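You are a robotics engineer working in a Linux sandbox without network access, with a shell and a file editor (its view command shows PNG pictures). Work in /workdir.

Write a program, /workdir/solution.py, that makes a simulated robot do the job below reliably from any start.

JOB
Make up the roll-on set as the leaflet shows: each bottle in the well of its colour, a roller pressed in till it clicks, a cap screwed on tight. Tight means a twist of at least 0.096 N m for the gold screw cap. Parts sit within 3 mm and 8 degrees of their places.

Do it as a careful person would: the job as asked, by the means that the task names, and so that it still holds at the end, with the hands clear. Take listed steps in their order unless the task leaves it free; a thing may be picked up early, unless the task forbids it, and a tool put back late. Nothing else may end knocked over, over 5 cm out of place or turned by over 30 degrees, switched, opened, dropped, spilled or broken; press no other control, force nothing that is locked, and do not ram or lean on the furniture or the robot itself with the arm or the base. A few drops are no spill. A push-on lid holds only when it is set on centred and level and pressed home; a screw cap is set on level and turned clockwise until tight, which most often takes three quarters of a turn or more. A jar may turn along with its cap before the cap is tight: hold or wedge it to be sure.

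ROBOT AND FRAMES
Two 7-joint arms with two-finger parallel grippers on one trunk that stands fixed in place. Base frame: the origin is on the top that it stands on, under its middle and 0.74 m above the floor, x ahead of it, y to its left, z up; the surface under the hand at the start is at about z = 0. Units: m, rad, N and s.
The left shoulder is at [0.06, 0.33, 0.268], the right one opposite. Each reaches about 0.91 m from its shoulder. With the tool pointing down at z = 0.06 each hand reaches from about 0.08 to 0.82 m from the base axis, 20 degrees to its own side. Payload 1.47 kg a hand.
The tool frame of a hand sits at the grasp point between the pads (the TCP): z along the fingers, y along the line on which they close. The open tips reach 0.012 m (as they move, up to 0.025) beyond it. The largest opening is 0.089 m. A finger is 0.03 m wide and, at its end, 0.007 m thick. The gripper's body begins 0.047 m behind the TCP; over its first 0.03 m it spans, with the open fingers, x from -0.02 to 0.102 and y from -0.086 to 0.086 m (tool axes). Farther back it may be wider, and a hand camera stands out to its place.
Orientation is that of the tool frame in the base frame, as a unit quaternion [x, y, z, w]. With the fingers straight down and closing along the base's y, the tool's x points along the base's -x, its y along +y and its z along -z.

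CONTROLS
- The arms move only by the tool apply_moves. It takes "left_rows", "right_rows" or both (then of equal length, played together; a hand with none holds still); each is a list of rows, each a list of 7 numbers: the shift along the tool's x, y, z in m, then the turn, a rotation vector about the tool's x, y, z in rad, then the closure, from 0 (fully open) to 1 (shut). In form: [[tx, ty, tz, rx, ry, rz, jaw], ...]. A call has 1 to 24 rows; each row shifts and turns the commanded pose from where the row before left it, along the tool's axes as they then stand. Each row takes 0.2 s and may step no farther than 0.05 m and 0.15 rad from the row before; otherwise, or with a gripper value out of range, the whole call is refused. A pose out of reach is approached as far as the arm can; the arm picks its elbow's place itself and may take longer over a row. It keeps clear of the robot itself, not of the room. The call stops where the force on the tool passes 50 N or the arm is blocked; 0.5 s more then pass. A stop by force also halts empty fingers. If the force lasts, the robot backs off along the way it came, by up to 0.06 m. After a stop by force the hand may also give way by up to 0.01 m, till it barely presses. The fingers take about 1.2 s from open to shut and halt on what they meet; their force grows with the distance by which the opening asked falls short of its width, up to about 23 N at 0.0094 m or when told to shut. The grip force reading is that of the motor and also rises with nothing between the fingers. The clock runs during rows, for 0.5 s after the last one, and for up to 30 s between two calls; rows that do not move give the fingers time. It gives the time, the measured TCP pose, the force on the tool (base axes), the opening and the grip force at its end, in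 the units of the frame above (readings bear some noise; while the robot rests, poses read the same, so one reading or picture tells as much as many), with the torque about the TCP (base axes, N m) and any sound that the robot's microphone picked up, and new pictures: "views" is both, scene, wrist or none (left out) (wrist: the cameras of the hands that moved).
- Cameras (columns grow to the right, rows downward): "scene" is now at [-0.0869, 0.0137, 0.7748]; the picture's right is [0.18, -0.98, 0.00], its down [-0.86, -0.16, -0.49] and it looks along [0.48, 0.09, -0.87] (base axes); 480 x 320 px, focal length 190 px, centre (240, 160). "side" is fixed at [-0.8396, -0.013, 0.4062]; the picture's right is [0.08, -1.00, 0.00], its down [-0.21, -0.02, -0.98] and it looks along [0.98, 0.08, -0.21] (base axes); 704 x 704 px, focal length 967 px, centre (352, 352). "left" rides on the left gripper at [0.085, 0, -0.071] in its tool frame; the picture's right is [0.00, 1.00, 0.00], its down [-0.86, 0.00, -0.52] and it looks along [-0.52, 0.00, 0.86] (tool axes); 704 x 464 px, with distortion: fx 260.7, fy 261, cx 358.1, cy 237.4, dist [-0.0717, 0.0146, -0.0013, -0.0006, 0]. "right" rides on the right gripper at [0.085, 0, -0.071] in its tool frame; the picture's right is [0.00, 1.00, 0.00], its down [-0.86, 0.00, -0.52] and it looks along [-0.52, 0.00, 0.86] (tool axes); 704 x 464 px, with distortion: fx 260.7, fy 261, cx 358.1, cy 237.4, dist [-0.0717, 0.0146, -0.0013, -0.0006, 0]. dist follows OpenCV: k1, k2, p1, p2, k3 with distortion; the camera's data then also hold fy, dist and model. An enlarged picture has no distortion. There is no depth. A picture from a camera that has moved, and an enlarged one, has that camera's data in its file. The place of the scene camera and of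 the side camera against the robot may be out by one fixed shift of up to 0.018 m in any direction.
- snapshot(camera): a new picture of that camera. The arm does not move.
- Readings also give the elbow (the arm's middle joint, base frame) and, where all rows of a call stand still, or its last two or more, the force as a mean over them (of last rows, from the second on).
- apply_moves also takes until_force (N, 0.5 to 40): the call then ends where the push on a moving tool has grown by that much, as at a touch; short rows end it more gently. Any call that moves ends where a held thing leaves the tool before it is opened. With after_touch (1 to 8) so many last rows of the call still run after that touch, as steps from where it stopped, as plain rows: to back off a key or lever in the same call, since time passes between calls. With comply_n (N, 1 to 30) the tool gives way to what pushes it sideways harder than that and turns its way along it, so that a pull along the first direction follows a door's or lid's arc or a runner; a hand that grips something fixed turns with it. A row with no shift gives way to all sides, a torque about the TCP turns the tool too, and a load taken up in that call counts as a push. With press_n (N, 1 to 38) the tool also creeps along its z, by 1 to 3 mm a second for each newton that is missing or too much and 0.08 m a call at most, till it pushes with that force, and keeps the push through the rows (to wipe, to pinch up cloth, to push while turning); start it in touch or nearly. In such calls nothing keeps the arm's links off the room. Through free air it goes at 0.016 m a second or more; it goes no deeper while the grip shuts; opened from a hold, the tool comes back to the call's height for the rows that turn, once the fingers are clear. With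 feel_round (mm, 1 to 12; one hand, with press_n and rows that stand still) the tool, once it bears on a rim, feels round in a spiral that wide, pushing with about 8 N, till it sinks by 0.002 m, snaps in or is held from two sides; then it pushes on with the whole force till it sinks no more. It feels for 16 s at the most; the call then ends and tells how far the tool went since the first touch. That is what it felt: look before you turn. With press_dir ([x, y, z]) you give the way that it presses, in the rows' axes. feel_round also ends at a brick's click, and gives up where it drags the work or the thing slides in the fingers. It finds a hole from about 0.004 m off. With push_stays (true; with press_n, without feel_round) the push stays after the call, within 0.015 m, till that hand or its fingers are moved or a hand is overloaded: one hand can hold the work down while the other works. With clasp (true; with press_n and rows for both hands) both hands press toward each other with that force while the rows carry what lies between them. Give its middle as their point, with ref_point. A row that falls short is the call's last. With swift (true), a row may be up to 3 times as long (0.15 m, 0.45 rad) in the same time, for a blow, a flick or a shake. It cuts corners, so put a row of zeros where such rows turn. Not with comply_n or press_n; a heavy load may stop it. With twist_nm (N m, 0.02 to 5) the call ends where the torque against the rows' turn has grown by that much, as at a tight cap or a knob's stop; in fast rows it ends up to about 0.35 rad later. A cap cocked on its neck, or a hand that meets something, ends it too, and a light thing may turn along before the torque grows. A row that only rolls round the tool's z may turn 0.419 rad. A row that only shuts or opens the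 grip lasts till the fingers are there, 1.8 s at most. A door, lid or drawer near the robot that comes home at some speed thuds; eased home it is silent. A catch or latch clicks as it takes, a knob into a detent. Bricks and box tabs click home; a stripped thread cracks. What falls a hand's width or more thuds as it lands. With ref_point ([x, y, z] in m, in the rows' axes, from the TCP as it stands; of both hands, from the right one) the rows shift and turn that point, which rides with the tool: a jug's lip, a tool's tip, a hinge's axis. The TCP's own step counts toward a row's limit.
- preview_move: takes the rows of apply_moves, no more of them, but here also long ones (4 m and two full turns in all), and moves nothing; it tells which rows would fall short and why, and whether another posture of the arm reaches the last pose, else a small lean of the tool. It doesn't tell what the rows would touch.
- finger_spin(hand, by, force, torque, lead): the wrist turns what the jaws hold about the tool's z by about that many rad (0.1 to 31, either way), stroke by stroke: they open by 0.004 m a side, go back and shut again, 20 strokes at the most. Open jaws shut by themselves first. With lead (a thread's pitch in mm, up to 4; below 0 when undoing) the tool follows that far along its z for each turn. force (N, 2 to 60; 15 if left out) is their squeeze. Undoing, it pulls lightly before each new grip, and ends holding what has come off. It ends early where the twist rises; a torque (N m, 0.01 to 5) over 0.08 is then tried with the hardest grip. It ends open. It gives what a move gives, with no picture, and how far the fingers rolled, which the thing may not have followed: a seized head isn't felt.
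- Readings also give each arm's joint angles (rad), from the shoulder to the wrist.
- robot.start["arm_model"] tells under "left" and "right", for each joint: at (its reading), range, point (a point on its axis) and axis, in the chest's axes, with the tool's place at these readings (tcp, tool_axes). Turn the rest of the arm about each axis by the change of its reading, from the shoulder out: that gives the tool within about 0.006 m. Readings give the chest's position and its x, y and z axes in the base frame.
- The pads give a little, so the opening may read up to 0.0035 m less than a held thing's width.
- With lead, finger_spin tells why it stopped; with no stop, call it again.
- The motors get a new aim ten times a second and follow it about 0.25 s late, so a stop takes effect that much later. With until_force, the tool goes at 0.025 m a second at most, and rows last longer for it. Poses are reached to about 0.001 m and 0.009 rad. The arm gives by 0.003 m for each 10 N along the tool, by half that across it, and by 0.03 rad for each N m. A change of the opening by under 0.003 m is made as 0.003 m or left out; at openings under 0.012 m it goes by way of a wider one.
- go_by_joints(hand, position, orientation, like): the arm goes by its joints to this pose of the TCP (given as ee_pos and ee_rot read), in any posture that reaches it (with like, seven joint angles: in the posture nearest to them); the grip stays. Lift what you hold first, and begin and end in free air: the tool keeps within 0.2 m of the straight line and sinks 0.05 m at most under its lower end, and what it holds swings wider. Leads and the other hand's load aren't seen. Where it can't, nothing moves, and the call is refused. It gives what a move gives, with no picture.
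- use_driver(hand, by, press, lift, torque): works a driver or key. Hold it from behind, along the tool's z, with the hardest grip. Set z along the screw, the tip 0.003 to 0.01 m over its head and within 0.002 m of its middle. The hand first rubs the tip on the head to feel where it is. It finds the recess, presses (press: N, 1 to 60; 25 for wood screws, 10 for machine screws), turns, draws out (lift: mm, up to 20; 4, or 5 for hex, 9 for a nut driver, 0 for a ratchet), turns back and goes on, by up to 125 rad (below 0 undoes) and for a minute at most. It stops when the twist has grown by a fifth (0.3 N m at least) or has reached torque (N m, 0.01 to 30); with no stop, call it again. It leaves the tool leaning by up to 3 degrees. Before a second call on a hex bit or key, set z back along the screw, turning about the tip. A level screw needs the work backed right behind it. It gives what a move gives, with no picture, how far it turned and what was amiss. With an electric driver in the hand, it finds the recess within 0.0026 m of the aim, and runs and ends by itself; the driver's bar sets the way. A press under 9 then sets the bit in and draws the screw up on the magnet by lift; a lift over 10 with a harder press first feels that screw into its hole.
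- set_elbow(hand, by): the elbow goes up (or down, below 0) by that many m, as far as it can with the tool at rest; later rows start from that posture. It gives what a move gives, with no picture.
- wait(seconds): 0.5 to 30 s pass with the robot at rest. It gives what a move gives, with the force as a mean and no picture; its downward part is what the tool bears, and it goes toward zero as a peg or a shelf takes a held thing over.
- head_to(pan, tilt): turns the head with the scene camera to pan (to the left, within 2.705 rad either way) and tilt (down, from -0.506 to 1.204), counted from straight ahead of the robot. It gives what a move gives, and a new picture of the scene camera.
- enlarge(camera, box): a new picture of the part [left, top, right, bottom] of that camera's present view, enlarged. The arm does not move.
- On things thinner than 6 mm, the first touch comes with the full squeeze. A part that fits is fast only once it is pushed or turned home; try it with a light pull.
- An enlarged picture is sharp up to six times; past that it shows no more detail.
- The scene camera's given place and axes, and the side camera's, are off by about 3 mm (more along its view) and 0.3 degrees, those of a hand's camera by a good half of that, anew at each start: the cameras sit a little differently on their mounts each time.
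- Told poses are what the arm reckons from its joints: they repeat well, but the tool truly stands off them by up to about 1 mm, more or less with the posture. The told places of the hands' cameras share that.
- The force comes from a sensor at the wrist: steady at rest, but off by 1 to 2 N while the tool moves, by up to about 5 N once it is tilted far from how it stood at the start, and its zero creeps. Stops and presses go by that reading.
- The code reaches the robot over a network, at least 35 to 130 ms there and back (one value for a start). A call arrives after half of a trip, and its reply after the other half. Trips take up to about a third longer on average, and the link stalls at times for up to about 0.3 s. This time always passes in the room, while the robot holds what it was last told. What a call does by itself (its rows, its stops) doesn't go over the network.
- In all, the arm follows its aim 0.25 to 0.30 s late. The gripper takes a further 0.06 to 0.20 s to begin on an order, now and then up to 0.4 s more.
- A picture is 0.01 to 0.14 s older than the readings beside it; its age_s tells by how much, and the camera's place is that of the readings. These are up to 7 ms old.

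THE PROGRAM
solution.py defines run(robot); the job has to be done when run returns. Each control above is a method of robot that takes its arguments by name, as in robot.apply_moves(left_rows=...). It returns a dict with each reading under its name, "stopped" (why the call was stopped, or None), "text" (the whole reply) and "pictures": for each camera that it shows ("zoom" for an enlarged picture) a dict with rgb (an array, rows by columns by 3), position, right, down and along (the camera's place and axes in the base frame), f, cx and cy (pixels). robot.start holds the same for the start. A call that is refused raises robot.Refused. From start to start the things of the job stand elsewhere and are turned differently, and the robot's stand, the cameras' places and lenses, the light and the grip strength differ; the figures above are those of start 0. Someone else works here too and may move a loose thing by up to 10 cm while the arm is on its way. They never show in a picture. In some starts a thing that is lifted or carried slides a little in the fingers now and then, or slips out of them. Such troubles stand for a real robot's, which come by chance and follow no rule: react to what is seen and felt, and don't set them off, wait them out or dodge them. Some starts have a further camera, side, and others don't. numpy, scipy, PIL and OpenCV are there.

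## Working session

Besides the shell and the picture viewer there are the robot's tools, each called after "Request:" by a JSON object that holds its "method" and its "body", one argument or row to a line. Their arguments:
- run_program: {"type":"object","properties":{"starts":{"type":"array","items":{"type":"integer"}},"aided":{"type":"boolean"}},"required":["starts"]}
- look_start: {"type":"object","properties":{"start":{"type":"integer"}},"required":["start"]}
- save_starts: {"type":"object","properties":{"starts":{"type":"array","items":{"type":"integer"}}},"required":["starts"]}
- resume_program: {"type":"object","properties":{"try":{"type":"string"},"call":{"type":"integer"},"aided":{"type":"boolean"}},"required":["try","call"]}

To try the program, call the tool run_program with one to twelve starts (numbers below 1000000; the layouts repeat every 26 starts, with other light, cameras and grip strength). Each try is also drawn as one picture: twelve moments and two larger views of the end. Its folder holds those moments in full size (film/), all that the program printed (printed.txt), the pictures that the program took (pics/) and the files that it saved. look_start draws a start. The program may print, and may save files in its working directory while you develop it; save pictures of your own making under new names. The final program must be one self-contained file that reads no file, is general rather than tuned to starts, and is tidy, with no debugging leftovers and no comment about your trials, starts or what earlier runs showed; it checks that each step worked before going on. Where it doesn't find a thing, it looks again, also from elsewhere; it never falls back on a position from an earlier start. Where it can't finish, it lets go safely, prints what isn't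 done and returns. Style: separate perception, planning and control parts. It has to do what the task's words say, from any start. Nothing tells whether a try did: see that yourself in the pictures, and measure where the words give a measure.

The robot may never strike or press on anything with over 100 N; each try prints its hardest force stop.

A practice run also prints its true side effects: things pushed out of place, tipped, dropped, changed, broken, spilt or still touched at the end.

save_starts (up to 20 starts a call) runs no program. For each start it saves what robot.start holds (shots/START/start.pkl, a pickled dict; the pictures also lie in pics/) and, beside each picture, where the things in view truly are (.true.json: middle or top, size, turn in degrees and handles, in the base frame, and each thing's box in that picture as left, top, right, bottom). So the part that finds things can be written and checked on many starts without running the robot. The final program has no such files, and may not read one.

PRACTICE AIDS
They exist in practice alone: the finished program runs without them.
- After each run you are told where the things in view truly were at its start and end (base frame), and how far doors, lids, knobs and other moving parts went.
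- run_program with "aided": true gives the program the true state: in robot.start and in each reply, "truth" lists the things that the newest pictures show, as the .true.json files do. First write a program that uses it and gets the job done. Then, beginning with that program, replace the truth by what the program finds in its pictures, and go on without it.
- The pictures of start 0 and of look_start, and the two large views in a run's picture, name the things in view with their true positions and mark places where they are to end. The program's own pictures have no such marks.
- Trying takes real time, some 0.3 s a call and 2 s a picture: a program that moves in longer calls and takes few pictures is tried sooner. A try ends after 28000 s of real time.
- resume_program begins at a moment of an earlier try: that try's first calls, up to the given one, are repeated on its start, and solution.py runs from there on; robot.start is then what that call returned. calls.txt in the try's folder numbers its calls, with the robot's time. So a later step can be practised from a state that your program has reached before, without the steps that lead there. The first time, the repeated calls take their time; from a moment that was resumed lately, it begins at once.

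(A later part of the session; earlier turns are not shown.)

```bash
cd /workdir; cat dev/src/50_plan.py
```

```text
OTHER = {"left": "right", "right": "left"}
FIT, PASS, SHIFT = "fit", "pass", "shift"
HOVER = 0.08
STANDOFF = 0.055


@dataclass(eq=False)
class Grasps:
    """Holds on a part that share a use and a width; `tools` are the tool's poses in the part's frame.

    The use is to FIT the part from above, to PASS it to the other hand, or just to SHIFT it into the open.
    The open fingers have to clear `span`, and they shut to `width`.
    """
    use: str
    span: float
    width: float
    tools: np.ndarray
    costs: np.ndarray


def all_round(kind, use, span, width, holds):
    """Grasps from (tool, cost) pairs, repeated round the part's axis."""
    rolls = np.array([pose(rotation=turn(Z, roll * DEG)) for roll in range(0, 360, 15 if kind.round else 90)])
    tools, costs = map(np.array, zip(*holds))
    return Grasps(use, span, width, (rolls[:, None] @ tools).reshape(-1, 4, 4), np.tile(costs, len(rolls)))


def pad_pose(pitch, tip, width):
    """The tool's pose with the middle of its fingertips at `tip`; pitch 0 is from the top, 90 degrees from the side."""
    return pose(tip, turn(Y, pitch + np.pi)) @ pose((0, 0, -tip_reach(width)))


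@functools.cache
def direct_grasps(kind):
    """Holds on the upper portion along the axis, and holds on the lower portion that leave the upper one free."""
    upper_width, lower_width, widest = kind.widths
    fitting = [(pad_pose(0, (kind.upper + short) * Z, upper_width), 100 * short)
               for short in (0, 1.5 * MM if kind is ROLLERS else 5 * MM)]
    pitches = {ROLLERS: (90, 180), CAPS: (90, 105, 165, 180), BOTTLES: (90, 105, 120, 135)}[kind]
    depths = {ROLLERS: (6, 4.5), CAPS: (8, 5), BOTTLES: (8, 3.5, -1)}[kind]
    passing = []
    for degrees, depth in itertools.product(pitches, depths):
        pitch = degrees * DEG
        corner = -depth * MM * (135 - degrees) / 45 if degrees < 150 else FINGER_HALF_WIDTH * (degrees - 120) / 60
        tip = corner + FINGER_HALF_WIDTH * np.cos(pitch), 0, kind.lower - FINGER_HALF_WIDTH * np.sin(pitch)
        cost = 1 + 0.08 * (depths[0] - depth) + 0.02 * min(degrees - 90, 180 - degrees)
        passing.append((pad_pose(pitch, tip, lower_width) @ pose(rotation=turn(Z, np.pi)), cost))
    span = max(lower_width, widest - 3 * MM)
    return all_round(kind, FIT, upper_width, upper_width, fitting), all_round(kind, PASS, span, lower_width, passing)


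@functools.cache
def shifting_grasps(kind):
    """Holds across the middle from any side and from end to end; a light part squares itself as the fingers shut."""
    families, asides = [], (0, -4, 4, -8, 8, -11, 11)
    for skew in (0, -12, 12, -22, 22, 90, 80, 100):
        crosswise, rotation = skew > 45, turn(X, skew * DEG)
        heights = kind.solid.corners @ rotation[:, 1]
        middle = (0 if crosswise or kind is not ROLLERS else -2.2 * MM) * Z
        middle = middle + rotation[:, 1] * ((heights.max() + heights.min()) / 2 - middle @ rotation[:, 1])
        width, holds = kind.length if crosswise else kind.widths[2], []
        for pitch, flipped, depth, aside in itertools.product(
                (90,) if crosswise and skew == 90 else range(0, 181, 15), (False, True), (7, 5), asides):
            tool = pose(middle, rotation) @ pad_pose(pitch * DEG, (0, 0, 0), width)
            cost = 4 + 0.1 * (7 - depth) + 0.006 * aside ** 2 + 0.03 * min(abs(skew), abs(90 - skew)) + 0.6 * crosswise
            holds.append((tool @ pose((aside * MM, 0, depth * MM), turn(Z, np.pi * flipped)), cost))
        families.append(all_round(kind, SHIFT, np.ptp(heights), width, holds))
    return families


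def backed_off(tool, distance):
    return tool @ pose((0, 0, -distance))


def short_of(tool):
    """Where a taking hand waits: back and to one side, so that its camera sees the part from two ways as it comes."""
    return tool @ pose((-0.025, 0, -STANDOFF))


@dataclass(eq=False)
class Pick:
    """A plan to take up a part; `hold` is the tool's pose in the part's frame."""
    part: Part
    use: str
    hold: np.ndarray
    width: float
    opening: float
    cost: float
    side: str = None
    posture: np.ndarray = None

    @property
    def tool(self):
        return self.part.pose @ self.hold


def clear_picks(part, grasps, bodies):
    """The picks among these grasps for which the hand has room as it comes in open and then shuts."""
    tools, picks = part.pose @ grasps.tools, []
    leans = np.arccos(np.clip(-tools[:, 2, 2], -1, 1))
    for slack, cramped in ((0.012, 0), (0.007, 0.4), (0.004, 1.2)):
        opening, costs = min(grasps.span + slack, FULL_OPENING), grasps.costs + cramped + 2 * leans ** 2
        hand = hand_spheres(opening, fine=True)
        tips = hand[hand[:, 2] > tip_reach(opening) - 3 * MM]
        sweep = np.vstack([hand - (0, 0, back, 0) for back in (0, 0.012, 0.035, HOVER)] + [hand_spheres(grasps.width, fine=True)])
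        sweep[:, 3] += 0.03 * np.maximum(-sweep[:, 2], 0)
        kept = np.flatnonzero(leans < 50 * DEG)
        for spheres, most in ((tips, 150), (sweep, 40)):
            gaps = gaps_to(bodies, placed(tools[kept], spheres), spheres[:, 3], horizon=0.004)
            totals = costs[kept] + 0.5 * np.maximum(3 - gaps / MM, 0)
            order = [i for i in np.argsort(totals) if gaps[i] > 1.2 * MM][:most]
            kept, totals = kept[order], totals[order]
        picks += [Pick(part, grasps.use, grasps.tools[i], grasps.width, opening, total) for i, total in zip(kept, totals)]
    return picks


class Planner:
    """Chooses holds, postures and places for the two arms in a scene."""

    def __init__(self, arms, scene):
        self.arms, self.scene = arms, scene
        self.meetings = {}

    def space(self, side, spheres=None, other=None, but=None):
        """The room for one arm; without `other`, the other arm is taken to make way."""
        if other is None:
            other = self.arms[OTHER[side]].shoulder[None], Arm.LINK_RADII[:1] + ARM_BERTH
        return Space(self.arms[side], hand_spheres(0.04) if spheres is None else spheres, self.scene.bodies(but), other)

    def pick(self, parts, postures, shunned=()):
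        """The best way to take up one of these parts, or None."""
        for families in (direct_grasps, shifting_grasps):
            picks = [pick for part in parts for grasps in families(part.kind)
                     for pick in clear_picks(part, grasps, self.scene.bodies(but=part))]
            best = None
            for pick in sorted(picks, key=lambda pick: pick.cost)[:300]:
                if best and pick.cost + 0.3 > best.cost:
                    break
                for side, start in postures.items():
                    hover = backed_off(pick.tool, HOVER)
                    posture, effort = self.space(side).best_posture(hover, start, then=[pick.tool])
                    cost = pick.cost + 0.4 * effort + 2 * sum(alike(pick.tool, tool) for tool in shunned)
                    if cost < (best.cost if best else np.inf) and self.berth(side, posture, postures) is not None:
                        best = replace(pick, cost=cost, side=side, posture=posture)
            if best:
                return best
        return None

    def meeting_tools(self, load):
        """Poses for the giving tool such that both tools lean alike, with a cost for each place."""
        axis = load[:3, 2]
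        pitch = angle_between(Z, -axis)
        places = itertools.product((0.2, 0.27, 0.34, 0.41), (-0.12, -0.04, 0.04, 0.12, 0.2, 0.28), (0.11, 0.15, 0.2, 0.27, 0.34))
        for place, way, skew in itertools.product(places, np.arange(0, 360, 30) * DEG, (0, -20 * DEG, 20 * DEG)):
            along = np.sin(pitch / 2 + skew) * heading(way) - np.cos(pitch / 2 + skew) * Z
            rotation = frame(along, -Z)
            over_stand = FURNITURE["stand"].distance(to_local(self.scene.board, np.array([place]) * (1, 1, 0)))[0] < 0.03
            yield pose(place - rotation @ load[:3, 3], rotation), 8 * place[2] + abs(skew) + 0.7 * over_stand

    def ranked_meetings(self, giver, load, kind):
        """Meeting places with their costs, in the order of their ease for both arms; it is kept for like holds."""
        key = giver, round(angle_between(Z, load[:3, 2]) / (15 * DEG))
        if key not in self.meetings:
            toward, ranked = unit(self.arms[OTHER[giver]].shoulder - self.arms[giver].shoulder), []
            for tool, cost in self.meeting_tools(load):
                if unit(tool[:3, 2] * (1, 1, 0)) @ toward > 0.4:
                    tools = tool, taking_tools(tool, tool @ load, kind)[0]
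                    for side, goal in zip((giver, OTHER[giver]), tools):
                        cost += awkwardness(self.arms[side].postures(goal, 0.2)).min(initial=np.inf)
                    ranked.append((cost, tool))
            self.meetings[key] = sorted((pair for pair in ranked if np.isfinite(pair[0])), key=lambda pair: pair[0])
        return self.meetings[key]

    def meetings_for(self, giver, load, postures):
        """Costs, postures of the giver, and postures of the taker short of the part, for passing on a held part."""
        taker, kind = OTHER[giver], load.kind
        giving = np.vstack([hand_spheres(kind.widths[1] + 0.012), cover(load)])
        taking, space = hand_spheres(kind.widths[2] + 0.012), self.space(giver, giving)
        for cost, tool in self.ranked_meetings(giver, load.pose, kind)[:300]:
            if gaps_to(space.bodies, placed(tool[None], giving), giving[:, 3])[0] < 0.02:
                continue
            give, effort = space.best_posture(tool, postures[giver], 0.02, then=[backed_off(tool, STANDOFF)])
            if give is None:
                continue
            other = self.space(taker, taking, space.occupied(give, ARM_BERTH))
            retreat = self.arms[giver].follow(give, backed_off(tool, STANDOFF))
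            for goal in taking_tools(tool, tool @ load.pose, kind):
                take, other_effort = other.best_posture(short_of(goal), postures[taker], 0.02, then=[goal])
                if take is None or not hands_clear(tool, giving, goal, taking):
                    continue
                gaps = other.gaps(take)[0], self.space(giver, giving, other.occupied(take, ARM_BERTH)).gaps(retreat)[0]
                if min(gaps) > 0.008:
                    yield cost + 0.3 * (effort + other_effort) + 30 * np.maximum(0.045 - np.array(gaps), 0).sum(), give, take

    def meetings_by_ease(self, giver, load, postures):
        found = itertools.islice(self.meetings_for(giver, load, postures), 16)
        return [meeting[1:] for meeting in sorted(found, key=lambda meeting: meeting[0])]

    def parks(self, side):
        """Postures in which an arm waits high above the table."""
        arm, space = self.arms[side], self.space(side, hand_spheres(FULL_OPENING))
        outward = np.sign(arm.shoulder[1])
        for degrees, radius in itertools.product((10, -20, 50, 100), (0.27, 0.22)):
            way = heading(outward * degrees * DEG)
            postures = arm.postures(pose(arm.shoulder * (1, 1, 0) + radius * way + 0.36 * Z, frame(-Z, -way)))
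            for posture in postures[np.argsort(awkwardness(postures))[:1]]:
                if space.gaps(posture)[0] > 0.03:
                    yield posture

    def berth(self, side, posture, postures):
        """A posture for the other arm, its present one if that will do, that leaves room for this one's."""
        other = OTHER[side]
        centres, radii = self.space(side, hand_spheres(FULL_OPENING)).occupied(posture)
        for berth in itertools.chain([postures[other]], self.parks(other)):
            if gaps_between(centres[None], radii, *self.space(other, hand_spheres(FULL_OPENING)).occupied(berth))[0] > 0.03 + ARM_BERTH:
                return berth
        return None

    def reach(self, side, tools, start, spheres=None, back=HOVER):
        """Of several tool poses, the easiest to come down to, and the posture `back` short of it."""
        space, options = self.space(side, spheres), []
        for tool, cost in tools:
            posture, effort = space.best_posture(backed_off(tool, back), start, then=[tool])
            if posture is not None and space.gaps(posture)[0] > 0.01:
                options.append((cost + effort, tool, posture))
        return min(options, key=lambda option: option[0])[1:] if options else (None, None)

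    def open_places(self, part):
        """Poses in which a part could be laid with room all round it, nearest first."""
        grid = np.array(list(itertools.product(np.arange(0.12, 0.6, 0.015), np.arange(-0.3, 0.45, 0.015), [0.0])))
        ring = np.array([radius * heading(a) + 0.003 * Z for radius in (0.015, 0.03, 0.045) for a in np.arange(12) * 30 * DEG])
        bodies, places = self.scene.bodies(but=part), []
        for level, surface in ((0, "table"), (BOARD_TOP, "board")):
            around = grid[:, None] + level * Z + ring * (1 + part.kind.length / 0.15, 1 + part.kind.length / 0.15, 1)
            under = FURNITURE[surface].distance(to_local(self.scene.board, around - 0.005 * Z)).max(1) < 0
            edge = FURNITURE["table"].distance(to_local(self.scene.board, grid - 0.05 * Z)) < -0.049
            room = gaps_to([body for body in bodies if body.name not in ("table", surface)], around, 0)
            places += [(norm(place - part.centre) - 6 * min(gap, 0.03), place + level * Z)
                       for place, gap in zip(grid[under & edge], room[under & edge]) if gap > 0.004]
        return [place for _, place in sorted(places, key=lambda pair: pair[0])]


def resting_pose(part, place):
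    """The pose in which a part rests at a place, turned as little as may be from its present one."""
    rest = min(part.kind.rests, key=lambda rest: abs(rest - angle_between(part.axis, Z)))
    axis = np.cos(rest) * Z + np.sin(rest) * unit(part.axis * (1, 1, 0))
    rotation = turn(unit(np.cross(part.axis, axis)), angle_between(part.axis, axis)) @ part.pose[:3, :3]
    return pose(place + resting_height(part.kind, rotation) * Z, rotation)


def yawed(at, angle):
    return pose(at[:3, 3], turn(Z, angle) @ at[:3, :3])


def alike(a, b):
    return norm(a[:3, 3] - b[:3, 3]) < 0.01 and norm(rotation_between(a, b)) < 0.2


def taking_tools(giving_tool, held, kind):
    """The two poses in which the other hand takes a part's upper portion, closing across the giver's fingers."""
    reach = to_local(held, to_world(giving_tool, fingers(kind.widths[1]).corners))
    top = reach[norm(reach[:, :2]) < 0.035, 2].max()
    tip = held @ pose((0, 0, max(kind.upper, top + 3 * MM) + tip_reach(kind.widths[0])))
    return [pose(tip[:3, 3], frame(-tip[:3, 2], sign * giving_tool[:3, 1])) for sign in (1, -1)]


def hands_clear(tool, spheres, other_tool, other_spheres):
    """Whether two hands keep apart, leaving aside their fingertips, which interlace."""
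    bulk, other_bulk = (hand[hand[:, 2] < -0.03] for hand in (spheres, other_spheres))
    return gaps_between(placed(tool[None], bulk), bulk[:, 3], placed(other_tool[None], other_bulk)[0], other_bulk[:, 3])[0] > 0.008
```

```bash
cd /workdir; cat dev/src/60_control.py dev/src/70_job.py dev/src/75_fit.py
```

```text
# ======================================================================================
# CONTROL
# ======================================================================================

class Trouble(Exception):
    """A step did not work out."""


class Hand:
    """One arm with its gripper and its camera."""

    def __init__(self, robot, side):
        self.robot, self.side = robot, side
        self.arm = Arm(robot.start["arm_model"][side], np.array(robot.start["chest position"]))
        self.lens = robot.start["pictures"][side]
        self.camera = Camera()
        self.read(robot.start)
        self.aim, self.asked_opening = self.pose, FULL_OPENING
        self.load = None

    def read(self, reply):
        self.pose = pose(reply[f"{self.side}_ee_pos"], Rotation.from_quat(reply[f"{self.side}_ee_rot"]).as_matrix())
        self.posture = np.array(reply[f"{self.side}_joint angles"])
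        self.opening = reply[f"{self.side}_opening"]
        self.force = np.array(reply[f"{self.side}_ft_force"])
        self.moment = np.array(reply[f"{self.side}_moment"])
        return reply

    def go(self, posture, tool=None, halvings=2):
        """Turn the joints evenly to a posture, in halves if need be; tell whether the arm got there."""
        tool = self.arm.tool(posture) if tool is None else tool
        try:
            reply = self.read(self.robot.go_by_joints(
                hand=self.side, position=tool[:3, 3].tolist(), like=posture.tolist(),
                orientation=Rotation.from_matrix(tool[:3, :3]).as_quat().tolist()))
        except self.robot.Refused:
            return halvings and self.go((self.posture + posture) / 2, None, halvings - 1) and self.go(posture, tool, halvings - 1)
        self.settle(reply, tool)
        if reply["stopped"]:
            raise Trouble(f"the {self.side} arm was stopped: {reply['stopped']}")
        return np.abs(self.posture - posture).max() < 0.5

    def settle(self, reply, aim):
        """Keep track of the commanded pose; after a stop or a push, only the measured one is known."""
        astray = reply["stopped"] or norm(aim[:3, 3] - self.pose[:3, 3]) > 1.2 * MM or norm(rotation_between(aim, self.pose)) > 0.012
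        self.aim = self.pose if astray else aim

    def spheres(self):
        hand = hand_spheres(self.opening)
        return hand if self.load is None else np.vstack([hand, cover(self.load)])

    def fingers(self):
        return Body("fingers", fingers(self.opening), self.pose)

    def held(self):
        """The part in the hand, in the base frame."""
        return Part(self.load.colour, self.pose @ self.load.pose)

    def holds(self, width):
        return width - 0.005 < self.opening < width + 0.009

    def rows(self, goal, step):
        turning = rotation_between(self.aim, goal)
        shift = goal[:3, 3] - self.aim[:3, 3]
        count = int(min(24, max(norm(shift) / step, norm(turning) / 0.12) + 1))
        stages = [between(self.aim, goal, i / count) for i in range(count)]
        return [[*(shift / count @ stage[:3, :3]), *(turning / count), self.closure] for stage in stages]

    @property
    def closure(self):
        return float(np.clip(1 - self.asked_opening / FULL_OPENING, 0, 1))

    def play(self, rows, **options):
        rows = np.array(rows, float).tolist()
        return self.read(self.robot.apply_moves(**{f"{self.side}_rows": rows}, **options))

    def slide(self, goal, step=0.025, **options):
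        """Move the tool straight to a pose, and tell whether it got there without a stop."""
        reply = self.play(self.rows(goal, step), **options)
        self.settle(reply, goal)
        return not reply["stopped"]

    def press(self, force, rows, **options):
        """Creep straight down, or push with this force, for so many rows."""
        reply = self.play([[0, 0, 0, 0, 0, 0, self.closure]] * rows, press_n=force, press_dir=(-self.pose[2, :3]).tolist(), **options)
        self.aim = self.pose
        return reply

    def grip(self, opening):
        self.asked_opening = opening
        self.play([[0, 0, 0, 0, 0, 0, self.closure]])

    def look(self):
        return View(self.robot.snapshot(camera=self.side)["pictures"][self.side], self.camera)

    def zoom(self, point, radius):
        """An enlarged picture of the ball about a point."""
        local = to_local(self.pose @ CAMERA_MOUNT, point)
        lens, (height, width) = self.lens, self.lens["rgb"].shape[:2]
        plane = local[:2] / max(local[2], 0.01)
        squared = min(plane @ plane, 3.0)
        pixel = (lens["cx"], lens["cy"]) + lens["f"] * plane * (1 + lens["dist"][0] * squared + lens["dist"][1] * squared ** 2)
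        half = np.clip(lens["f"] * radius * np.sqrt(1 + squared) / max(local[2], 0.01) / height, 1 / 12, 0.49)
        half = half * np.array([width, height])
        pixel = np.clip(pixel, half, (width, height) - half)
        box = np.r_[pixel - half, pixel + half].round().astype(int).tolist()
        return View(self.robot.enlarge(camera=self.side, box=box)["pictures"]["zoom"], self.camera)


class Arms:
    """Moves the two arms through the room, clear of things and of each other."""

    def __init__(self, hands, planner):
        self.hands, self.planner = hands, planner

    def postures(self):
        return {side: hand.posture for side, hand in self.hands.items()}

    def room(self, hand, wide=ARM_BERTH):
        other = self.hands[OTHER[hand.side]]
        return self.planner.space(hand.side, hand.spheres(), self.planner.space(other.side, other.spheres()).occupied(other.posture, wide))

    def travel(self, hand, posture, tool=None):
        """Take a hand to a posture while the other one stays where it is; after a refusal, by a wider way."""
        for attempt in range(3):
            path = self.room(hand).path(hand.posture, posture, 0.018 + 0.015 * attempt, seed=attempt)
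            if path and all(hand.go(waypoint) for waypoint in path[:-1]) and hand.go(posture, tool):
                return
        raise Trouble(f"there is no clear way for the {hand.side} arm")

    def bring(self, hand, posture, tool=None):
        """Take a hand to a posture, once the other one has made way."""
        other = self.hands[OTHER[hand.side]]
        berth = self.planner.berth(hand.side, posture, self.postures())
        if berth is not None and berth is not other.posture:
            self.travel(other, berth)
        self.travel(hand, posture, tool)

    def park(self, hand):
        for posture in self.planner.parks(hand.side):
            if self.room(hand).gaps(posture)[0] > 0.02:
                return self.travel(hand, posture)


# ======================================================================================
# JOB
# ======================================================================================

class Surveyor:
    """Looks the table over with the hands' cameras and keeps the scene up to date."""

    LOOKOUTS = (("left", 0.3, 0.18), ("right", 0.3, -0.12), ("left", 0.45, 0.25), ("right", 0.42, -0.02))
    STATIONS = ((0.2, 0.045, 1), (-0.18, 0.045, 1), (0.17, -0.05, -1), (-0.15, -0.05, -1))
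    SPARE_STATIONS = ((0.32, 0.2, 1), (-0.03, 0.12, 1), (-0.3, -0.1, -1), (0.36, -0.1, -1), (0, 0, -1), (0.1, 0.12, -1))

    def __init__(self, arms, planner, scene):
        self.arms, self.planner, self.scene = arms, planner, scene

    def find_board(self):
        for side, x, y in self.LOOKOUTS:
            hand = self.arms.hands[side]
            _, posture = self.planner.reach(side, [(pose((x, y, 0.34), frame(-Z, -X)), 0)], hand.posture, back=0)
            if posture is None:
                continue
            self.arms.bring(hand, posture)
            view = hand.look()
            found = find_stand(view)
            if found:
                self.scene.board, self.scene.wells = refine_stand([view], *found).pose, found[1]
                return
        raise Trouble("the stand was not found")

    def visit(self, u, v, facing, hands=None):
        """Bring a hand to a station over the board, and return it; each hand has its own end of the board."""
        board = self.scene.board
        tool = board @ pose((u, v, 0.32), frame(-Z, facing * Y))
        for hand in hands or sorted(self.arms.hands.values(), key=lambda hand: -u * to_local(board, hand.arm.shoulder)[0]):
            _, posture = self.planner.reach(hand.side, [(tool, 0)], hand.posture, back=0)
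            if posture is not None:
                self.arms.bring(hand, posture)
                return hand
        return None

    def calibrate(self, hand):
        """Learn the camera's white from the marble, and its place from the fingertips; return a view."""
        for station in sorted(self.STATIONS, key=lambda station: (-station[2], station[0] * hand.arm.shoulder[1] < 0)):
            if self.visit(*station, hands=[hand]):
                hand.camera.white = white_of(hand.look(), self.scene.board)
                offset, share = camera_offset(hand.zoom(hand.pose[:3, 3], 0.055), hand.opening)
                if share > 0.35:
                    hand.camera.offset = offset
                    return hand.look()
        raise Trouble(f"the {hand.side} camera could not be calibrated")

    def first_survey(self):
        self.find_board()
        views = [self.calibrate(hand) for hand in self.arms.hands.values()]
        self.scene.board = refine_stand(views, self.scene.board, self.scene.wells).pose
        self.scene.leaflet = find_leaflet(views, self.scene.board) or self.scene.leaflet
        self.survey(list(KIND_OF_COLOUR))

    def survey(self, colours, stations=STATIONS):
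        """Find the loose parts of these colours anew."""
        scene, taken, places = self.scene, [], []
        others = [part for part in scene.loose if part.colour not in colours]
        known = scene.known() + others
        for u, v, facing in stations:
            hand = self.visit(u, v, facing)
            if hand is None:
                continue
            wide, zooms, centres = hand.look(), [], []
            fresh = [wide.on_level(pixel, 0.02) for colour in colours for pixel in spots(wide, colour, scene.board, known)]
            places = fresh + places
            for place in places:
                near = abs(to_local(scene.board, place)[0] - 1.5 * u) < 0.3 or stations is not self.STATIONS
                if near and wide.shows(wide.project(place), 8) and all(norm(place - centre) > 0.022 for centre in centres):
                    centres.append(place)
                    zooms.append(hand.zoom(place, 0.055))
            taken.append((wide, zooms))
        scene.loose = others + find_parts(colours, taken, scene.board, known)

    def loose(self, colour):
        """The loose parts of a colour; where none is known, look again, also from elsewhere."""
        for stations in (None, self.STATIONS, self.SPARE_STATIONS):
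            if stations:
                self.survey([colour], stations)
            parts = [part for part in self.scene.loose if part.colour == colour]
            if parts:
                return parts
        raise Trouble(f"no {colour} {KIND_OF_COLOUR[colour].name} was found")

    def forget(self, colour):
        self.scene.loose = [part for part in self.scene.loose if part.colour != colour]


class Handler:
    """Takes parts up and turns them, by passing them on or laying them down, until they can be fitted."""

    def __init__(self, arms, planner, scene, surveyor):
        self.arms, self.planner, self.scene, self.surveyor = arms, planner, scene, surveyor
        self.missed = []

    def fetch(self, colour):
        """Return a hand that holds a part of this colour from the top."""
        for _ in range(6):
            pick = self.planner.pick(self.surveyor.loose(colour), self.arms.postures(), self.missed)
            if pick is None:
                raise Trouble(f"there is no room to take up a {colour} {KIND_OF_COLOUR[colour].name}")
            hand = self.arms.hands[pick.side]
            if not self.take_up(hand, pick):
                continue
            if pick.use == FIT:
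                return hand
            if pick.use == PASS:
                return self.pass_on(hand)
            self.lay_down(hand)
        raise Trouble(f"no {colour} {KIND_OF_COLOUR[colour].name} could be taken up")

    def take_up(self, hand, pick):
        """Carry out a pick, unless a close look shows that the part is not as it was thought to be."""
        hand.grip(pick.opening)
        self.arms.bring(hand, pick.posture, backed_off(pick.tool, HOVER))
        view = hand.zoom(pick.part.centre, 0.75 * pick.part.kind.length + 0.005)
        part = refit(pick.part, view)
        if part is None:
            self.surveyor.forget(pick.part.colour)
            return False
        righted = right_way_round(part, [view])
        self.scene.loose[self.scene.loose.index(pick.part)] = righted
        if righted is not part:
            return False
        tool = part.pose @ pick.hold
        hand.slide(backed_off(tool, 0.05))
        arrived = hand.slide(tool, until_force=4) or norm(hand.pose[:3, 3] - tool[:3, 3]) < 2 * MM
        if arrived:
            hand.grip(0)
        if not (arrived and hand.holds(pick.width)):
            hand.grip(pick.opening)
            hand.slide(backed_off(tool, HOVER))
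            self.missed.append(tool)
            self.surveyor.forget(part.colour)
            raise Trouble(f"the {hand.side} hand missed the {part.name}")
        self.scene.loose.remove(part)
        hand.load = Part(part.colour, inverse(pick.hold))
        hand.slide(backed_off(tool, HOVER), step=0.012)
        self.check_hold(hand, pick.width)
        return True

    def check_hold(self, hand, width):
        if not hand.holds(width):
            raise Trouble(f"the {hand.load.name} left the {hand.side} hand")

    def pass_on(self, giver):
        """Pass the held part to the other hand, which takes it from the top; return that hand."""
        taker, kind = self.arms.hands[OTHER[giver.side]], giver.load.kind
        meetings = self.planner.meetings_by_ease(giver.side, giver.load, self.arms.postures())
        if not meetings:
            raise Trouble(f"there is no place to pass the {giver.load.name} on")
        meeting = meetings[0]
        taker.grip(kind.widths[2] + 0.010)
        self.arms.bring(giver, meeting[0])
        self.arms.travel(taker, meeting[1])
        part, views = giver.held(), []
        for _ in range(2):
            views.append(taker.zoom(part.centre, 0.6 * kind.length + 0.008))
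            views[-1].screens = [giver.fingers(), taker.fingers()]
            self.check_hold(giver, kind.widths[1])
            part = fit_held(giver.held(), giver.pose, views, sideways=1.5)
            if part is None:
                raise Trouble(f"the {giver.load.name} is not seen in the {giver.side} hand")
            tool = min(taking_tools(giver.pose, part.pose, kind), key=lambda tool: norm(rotation_between(taker.pose, tool)))
            taker.slide(backed_off(tool, kind.length / 2 - kind.upper + 0.008))
        if not taker.slide(tool, until_force=4) and norm(taker.pose[:3, 3] - tool[:3, 3]) > 2.5 * MM:
            taker.slide(backed_off(tool, STANDOFF))
            raise Trouble(f"the {taker.side} hand could not reach round the {part.name}")
        taker.grip(0)
        if not taker.holds(kind.widths[0]):
            taker.grip(kind.widths[2] + 0.010)
            taker.slide(backed_off(tool, STANDOFF))
            raise Trouble(f"the {taker.side} hand did not get the {part.name}")
        taker.load, giver.load = Part(part.colour, inverse(tool) @ part.pose), None
        giver.grip(kind.widths[2] + 0.010)
        giver.slide(backed_off(giver.aim, STANDOFF))
        self.arms.park(giver)
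        return taker

    def lay_down(self, hand):
        """Lay the held part down gently where there is room round it."""
        held, load = hand.held(), hand.load
        for place in self.planner.open_places(held)[:40:2]:
            rest = resting_pose(held, place)
            if (rest @ inverse(load.pose))[2, 2] > -np.cos(40 * DEG):
                rest = pose(place + resting_height(load.kind, held.pose[:3, :3]) * Z, held.pose[:3, :3])
            tools = [(yawed(rest, yaw * DEG) @ inverse(load.pose), 0) for yaw in (0, 45, -45, 90, -90, 180)]
            tool, posture = self.planner.reach(hand.side, tools, hand.posture, hand.spheres())
            if tool is not None:
                break
        else:
            raise Trouble(f"there is no room to lay the {load.name} down")
        self.arms.bring(hand, posture, backed_off(tool, HOVER))
        hand.slide(shifted(tool, 0.02 * Z))
        hand.slide(shifted(tool, -0.004 * Z), step=0.002, until_force=3)
        hand.slide(shifted(hand.aim, 0.5 * MM * Z))
        hand.load = None
        hand.grip(min(hand.opening + 0.014, FULL_OPENING))
        hand.slide(backed_off(hand.aim, HOVER))
        self.surveyor.survey([load.colour])


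class Fitter:
    """Does the leaflet's three steps: seats a bottle, presses a roller in, screws a cap on."""

    def __init__(self, arms, planner, scene, handler):
        self.arms, self.planner, self.scene, self.handler = arms, planner, scene, handler

    def line_up(self, hand, colour, height, rise):
        """Hover over a well and look; return the tool pose that puts the held part `height` over the bottle's middle."""
        scene, kind = self.scene, hand.load.kind

        def tools(well):
            yaws = np.arange(0, 360, 30 if kind.round else 90) * DEG
            return [well @ pose(height * Z, turn(Z, yaw)) @ inverse(hand.load.pose) for yaw in yaws]

        rated = [(tool, 2 * tool[:3, 0] @ scene.board[:3, 1]) for tool in tools(scene.well(colour))]
        tool, posture = self.planner.reach(hand.side, rated, hand.posture, hand.spheres(), back=rise)
        if tool is None:
            raise Trouble(f"the {hand.side} hand cannot reach the {colour} well")
        self.arms.bring(hand, posture, backed_off(tool, rise))
        view = hand.zoom(hand.held().centre, 0.6 * kind.length + 0.008)
        view.screens = [hand.fingers()]
        held = fit_held(hand.held(), hand.pose, [view], sideways=0.3)
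        if held is None:
            raise Trouble(f"the {hand.load.name} is not seen in the {hand.side} hand")
        hand.load = Part(held.colour, inverse(hand.pose) @ held.pose)
        print('  load', hand.load.centre * 1e3, hand.load.axis)
        view = hand.zoom(to_world(scene.well(colour), (0, 0, 0)), 0.075)
        view.screens = [hand.fingers(), hand.held(), *scene.fitted()]
        found = refine_stand([view], scene.board, scene.wells, close=True)
        well = found.pose @ inverse(scene.board) @ scene.well(colour)
        print('  well', (well[:3, 3] - scene.well(colour)[:3, 3]) * 1e3, rotation_between(scene.board, found.pose) / DEG, np.round(found.shares, 2))
        scene.board = pose(found.pose[:3, 3] * (1, 1, 0), frame(Z, found.pose[:3, 0]))
        goal = min(tools(pose(well[:3, 3], scene.board[:3, :3])), key=lambda other: norm(rotation_between(tool, other)))
        return goal

    def seat_bottle(self, colour):
        hand = self.handler.fetch(colour)
        goal = self.line_up(hand, colour, 0, 0.105)
        depth = STAND_TOP - WELL_FLOOR
        hand.slide(shifted(goal, (depth + 0.015) * Z))
        hand.slide(shifted(goal, (depth + 0.001) * Z), until_force=3)
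        for _ in range(4):
            before = hand.pose[2, 3]
            hand.press(4 if before - goal[2, 3] > depth - 0.006 else 6, 12, comply_n=1)
            print('  press', (hand.pose[:3, 3] - goal[:3, 3]) * 1e3, hand.force)
            if hand.pose[2, 3] - goal[2, 3] < 2 * MM:
                break
        hand.load = None
        hand.grip(0.04)
        hand.slide(backed_off(hand.aim, 0.06))
        self.scene.stacks[colour].append(Part(colour, self.scene.well(colour)))
```

```bash
cd /workdir; cat dev/log.py dev/e7.py; cat dev/t24.py; cat dev/t26.py
```

```text
import time, pickle
np.set_printoptions(precision=4,suppress=True,linewidth=200)
class Logged:
    """dev: counts calls and prints stops and sounds"""
    def __init__(self,robot,verbose=False): self.r=robot; self.start=robot.start; self.Refused=robot.Refused; self.n=0; self.quiet=False; self.verbose=verbose; self.last=robot.start; self.truth=robot.start.get('truth')
    def __getattr__(self,name):
        f=getattr(self.r,name)
        def call(**k):
            try: rep=f(**k)
            except self.Refused as e:
                if not self.quiet: print('  refused',name,e)
                raise
            self.n+=1
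            if 'time' in rep:
                self.last=rep; side=k.get('hand') or ('left' if 'left_rows' in k else 'right' if 'right_rows' in k else None)
                if side:
                    a={x:(np.round(v,3).tolist() if x in ('like','position') else np.round(np.sum(v,0)[:6],4).tolist()+[len(v),round(v[-1][6],2)] if 'rows' in x else v) for x,v in k.items() if x not in ('orientation','hand','press_dir')}
                    with open('trace.txt','a') as t: print(self.n,rep['time'],name,side,a,'->',rep[side+'_ee_pos'],rep[side+'_joint angles'],rep[side+'_ft_force'],rep[side+'_opening'],rep['stopped'] or '',file=t)
            if rep.get('truth'): self.truth=rep['truth']
            snd=[l for l in rep['text'].split('\n') if 'sound' in l.lower() or 'hear' in l.lower()]
            if (rep.get('stopped') or snd) and not self.quiet: print('  #%d %s: %s %s'%(self.n,name,(rep.get('stopped') or '').replace('; the commanded pose now lies on the row\'s line, as far along as the tool got','').replace('the force on the tool changed by as much as was asked','FORCE'),snd or ''))
            return rep
        return call
def things(R):
    t=R.truth; return t['things'] if isinstance(t,dict) else t
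def true_near(R,p,word=''):
    T=[t for t in things(R) if word in t['name']]
    if not T: return None
    t=min(T,key=lambda t:norm(np.array(t['centre'])-p)); return (p-t['centre'])*1e3,t['tilt'],t['yaw']
def setup(robot):
    R=Logged(robot); hands={s:Hand(R,s) for s in OTHER}; A={s:h.arm for s,h in hands.items()}
    scene=Scene(A.values(),robot.start['head pan, tilt'][0]); P=Planner(A,scene); arms=Arms(hands,P); S=Surveyor(arms,P,scene); H=Handler(arms,P,scene,S)
    return R,hands,scene,P,arms,S,H
def bare_hand(robot,side):
    R=Logged(robot); h=Hand.__new__(Hand); h.robot,h.side=R,side; h.read(robot.start); h.aim=h.pose; h.asked_opening=0; h.load=None
    return R,h
def tail(R): return ' | '.join(l for l in R.last['text'].split('\n') if not l.startswith(('left','right','chest','head','time')))

def checkpoint(R,hands,scene,name):
    parts=lambda L:[(p.colour,p.pose,p.flat) for p in L]
    st=dict(start=R.start,board=scene.board,wells=scene.wells,leaflet=scene.leaflet.pose,loose=parts(scene.loose),stacks={c:parts(L) for c,L in scene.stacks.items()},n=R.n,
        hands={s:dict(white=h.camera.white,offset=h.camera.offset,aim=h.aim,asked=h.asked_opening,load=h.load and (h.load.colour,h.load.pose)) for s,h in hands.items()})
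    pickle.dump(st,open(f'ckpt_{name}.pkl','wb')); print('checkpoint',name,'call',R.n,'time',R.last['time'])
def restore(robot,path):
    st=pickle.load(open('/workdir/runs/'+path+'.pkl','rb'))
    class Shim:
        start=st['start']; Refused=robot.Refused
        def __getattr__(self,n): return getattr(robot,n)
    R,hands,scene,P,arms,S,H=setup(Shim()); R.n=st['n']
    scene.board,scene.wells,scene.leaflet=st['board'],st['wells'],Body('leaflet',LEAFLET,st['leaflet'])
    scene.loose=[Part(*p) for p in st['loose']]; scene.stacks={c:[Part(*p) for p in L] for c,L in st['stacks'].items()}
    rep=robot.start if 'left_ee_pos' in robot.start else R.wait(seconds=0.5)
    for s,h in hands.items():
        d=st['hands'][s]; h.read(rep); h.camera.white,h.camera.offset,h.aim,h.asked_opening=d['white'],d['offset'],d['aim'],d['asked']; h.load=d['load'] and Part(*d['load'])
    return R,hands,scene,P,arms,S,H
def explain(P,hand,other,q):
    sp=P.space(hand.side,hand.spheres()); c,r=sp.occupied(q); oc,orr=P.space(other.side,other.spheres()).occupied(other.posture); out={}
    for b in P.scene.robot_bodies:
        d=b.distance(c[2:])-r[2:]; out[b.name+'%.0f'%np.sign(b.centre[1])]=(round(d.min()*1e3),int(d.argmin()+2))
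    d=norm(c[:,None]-oc)-r[:,None]-orr; out['other']=(round(d.min()*1e3),[int(i) for i in np.unravel_index(d.argmin(),d.shape)])
    return out
def run(robot):
    R,hands,scene,P,arms,S,H=restore(robot,'020_start0/ckpt_entered'); F=Fitter(arms,P,scene,H); R.n=229
    h=hands['right']; h.aim=h.pose
    rel=lambda: ((h.pose[:3,3]-goal[:3,3])@A*(1e3,1e3,-1e3)).round(1)
    h.slide(shifted(h.pose,0.004*Z)); h.load=None; h.grip(0.03); h.slide(shifted(h.aim,0.06*Z))
    scene.stacks['green'].append(Part('pale',scene.well('green')@pose(0.036*Z)))
    t0=time.time(); h=H.fetch('gold'); checkpoint(R,hands,scene,'cap'); print(h.side,h.opening,true_near(R,h.held().centre,'cap'),time.time()-t0)
    goal=F.line_up(h,'green',0.040,0.06); print(goal); print(true_near(R,h.held().centre,'cap')); A=goal[:3,:3]
    np.save('goal.npy',goal)
    checkpoint(R,hands,scene,'hover')
    h.slide(shifted(goal,0.03*Z)); print(rel())
    h.slide(shifted(goal,-0.005*Z),step=0.002,until_force=2); print(rel(),h.force@A)
    h.press(4,12,comply_n=1); print(rel(),h.force@A)
    checkpoint(R,hands,scene,'on')
    h.zoom(h.held().centre,0.04); print([t for t in things(R) if 'cap' in t['name']])
from data import *
import time,multiprocessing
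W=pickle.load(open('worlds.pkl','rb'))
def world(n):
    w=W[n]; st=pickle.load(open(f'/workdir/shots/{n}/start.pkl','rb'))
    arms={s:Arm(st['arm_model'][s],np.array(st['chest position'])) for s in OTHER}
    sc=Scene(arms.values(),w['pan']); sc.board,sc.wells=w['board'],w['wells']; sc.leaflet=Body('leaflet',LEAFLET,w['leaflet'])
    sc.loose=[Part(*p) for p in w['parts']]
    return sc,Planner(arms,sc)
def one(n):
    sc,P=world(n); out=[]; parks={s:list(P.parks(s)) for s in OTHER}; post={s:parks[s][-1] for s in OTHER}; line='%2d parks %s '%(n,[len(p) for p in parks.values()]); tm=0
    for col in list(OIL_COLOURS)+['pale']*4+['gold']*4:
        parts=[p for p in sc.loose if p.colour==col]
        if not parts: continue
        t0=time.time(); pk=P.pick(parts,post); tm=max(tm,time.time()-t0)
        if pk is None: out.append('   NONE %s %s'%(col,[(p.centre.round(3).tolist(),round(angle_between(p.axis,Z)/DEG)) for p in parts])); sc.loose.remove(parts[0]); continue
        g=pk; pitch=angle_between(g.hold[:3,2],-Z)/DEG; load=Part(col,inverse(g.hold))
        line+=' %s%s%.1f'%(pk.side[0],g.use[0].upper(),pk.cost)
        if (g.use==SHIFT and pk.cost>5.3) or g.use!=SHIFT and pk.cost>3.2: out.append('   %s %s at %s tilt %.0f pitch %.0f lean %.0f width %.0f open %.0f cost %.1f x%+.0f'%(g.use,col,pk.part.centre.round(3),angle_between(pk.part.axis,Z)/DEG,pitch,angle_between(pk.tool[:3,2],-Z)/DEG,g.width*1e3,pk.opening*1e3,pk.cost,load.axis[0]))
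        if g.use==PASS:
            t0=time.time(); m=next(P.meetings_for(pk.side,load,{**post,pk.side:pk.posture}),None); tm=max(tm,time.time()-t0)
            if m is None: out.append('   NO MEETING %s %s pitch %.0f x %+.1f'%(col,pk.side,pitch,load.axis[0]))
            elif len(sys.argv)>1: out.append('   meet %s %s %s %s'%(pk.side,P.arms[pk.side].tool(m[0])[:3,3].round(2),m[0].round(1),m[1].round(1)))
        sc.loose.remove(pk.part)
        if col in OIL_COLOURS: sc.stacks[col].append(Part(col,sc.well(col)))
    return [line+' t%.1f'%tm]+out
if __name__=='__main__':
    for out in multiprocessing.Pool(2).imap(one,[int(a) for a in sys.argv[1:]] or range(26)): print('\n'.join(out))
from t24 import *
def one(n):
  sc,P=world(n); parks={s:list(P.parks(s)) for s in OTHER}; post={s:parks[s][0] for s in OTHER}; out=[]
  for c in OIL_COLOURS: sc.stacks[c].append(Part(c,sc.well(c)))
  sc.loose=[]
  g=direct_grasps(CAPS)[1]
  for pitch in (90,180):
    i=[k for k in range(8) if abs(angle_between(g.tools[k][:3,2],-Z)/DEG-pitch)<1][0]
    load=Part('gold',inverse(g.tools[i]))
    for side in OTHER:
        t0=time.time(); M=P.meetings_by_ease(side,load,post); t1=time.time()
        if not M: out.append('%d %s %d NONE'%(n,side,pitch)); continue
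        give,take=M[0]; o=OTHER[side]; T=P.arms[side].tool(give)
        back=P.arms[side].follow(give,backed_off(T,STANDOFF)); at=P.arms[o].follow(take,P.arms[o].tool(take)@pose((0.025,0,STANDOFF)))
        p1=P.space(side,None,P.space(o).occupied(post[o],ARM_BERTH)).path(post[side],give,0.018)
        p2=P.space(o,None,P.space(side).occupied(give,ARM_BERTH)).path(post[o],take,0.018)
        p3=P.space(side,None,P.space(o).occupied(at,ARM_BERTH)).path(back,post[side],0.018)
        out.append(' '.join(map(str,(n,side,pitch,len(M),T[:3,3].round(2),T[:3,2].round(1),give.round(1),take.round(1),[p and len(p) for p in (p1,p2,p3)],'t %.1f %.1f'%(t1-t0,time.time()-t1)))))
  return out
if __name__=='__main__':
    for out in multiprocessing.Pool(2).imap(one,[int(a) for a in sys.argv[1:]] or range(26)): print('\n'.join(out))
```

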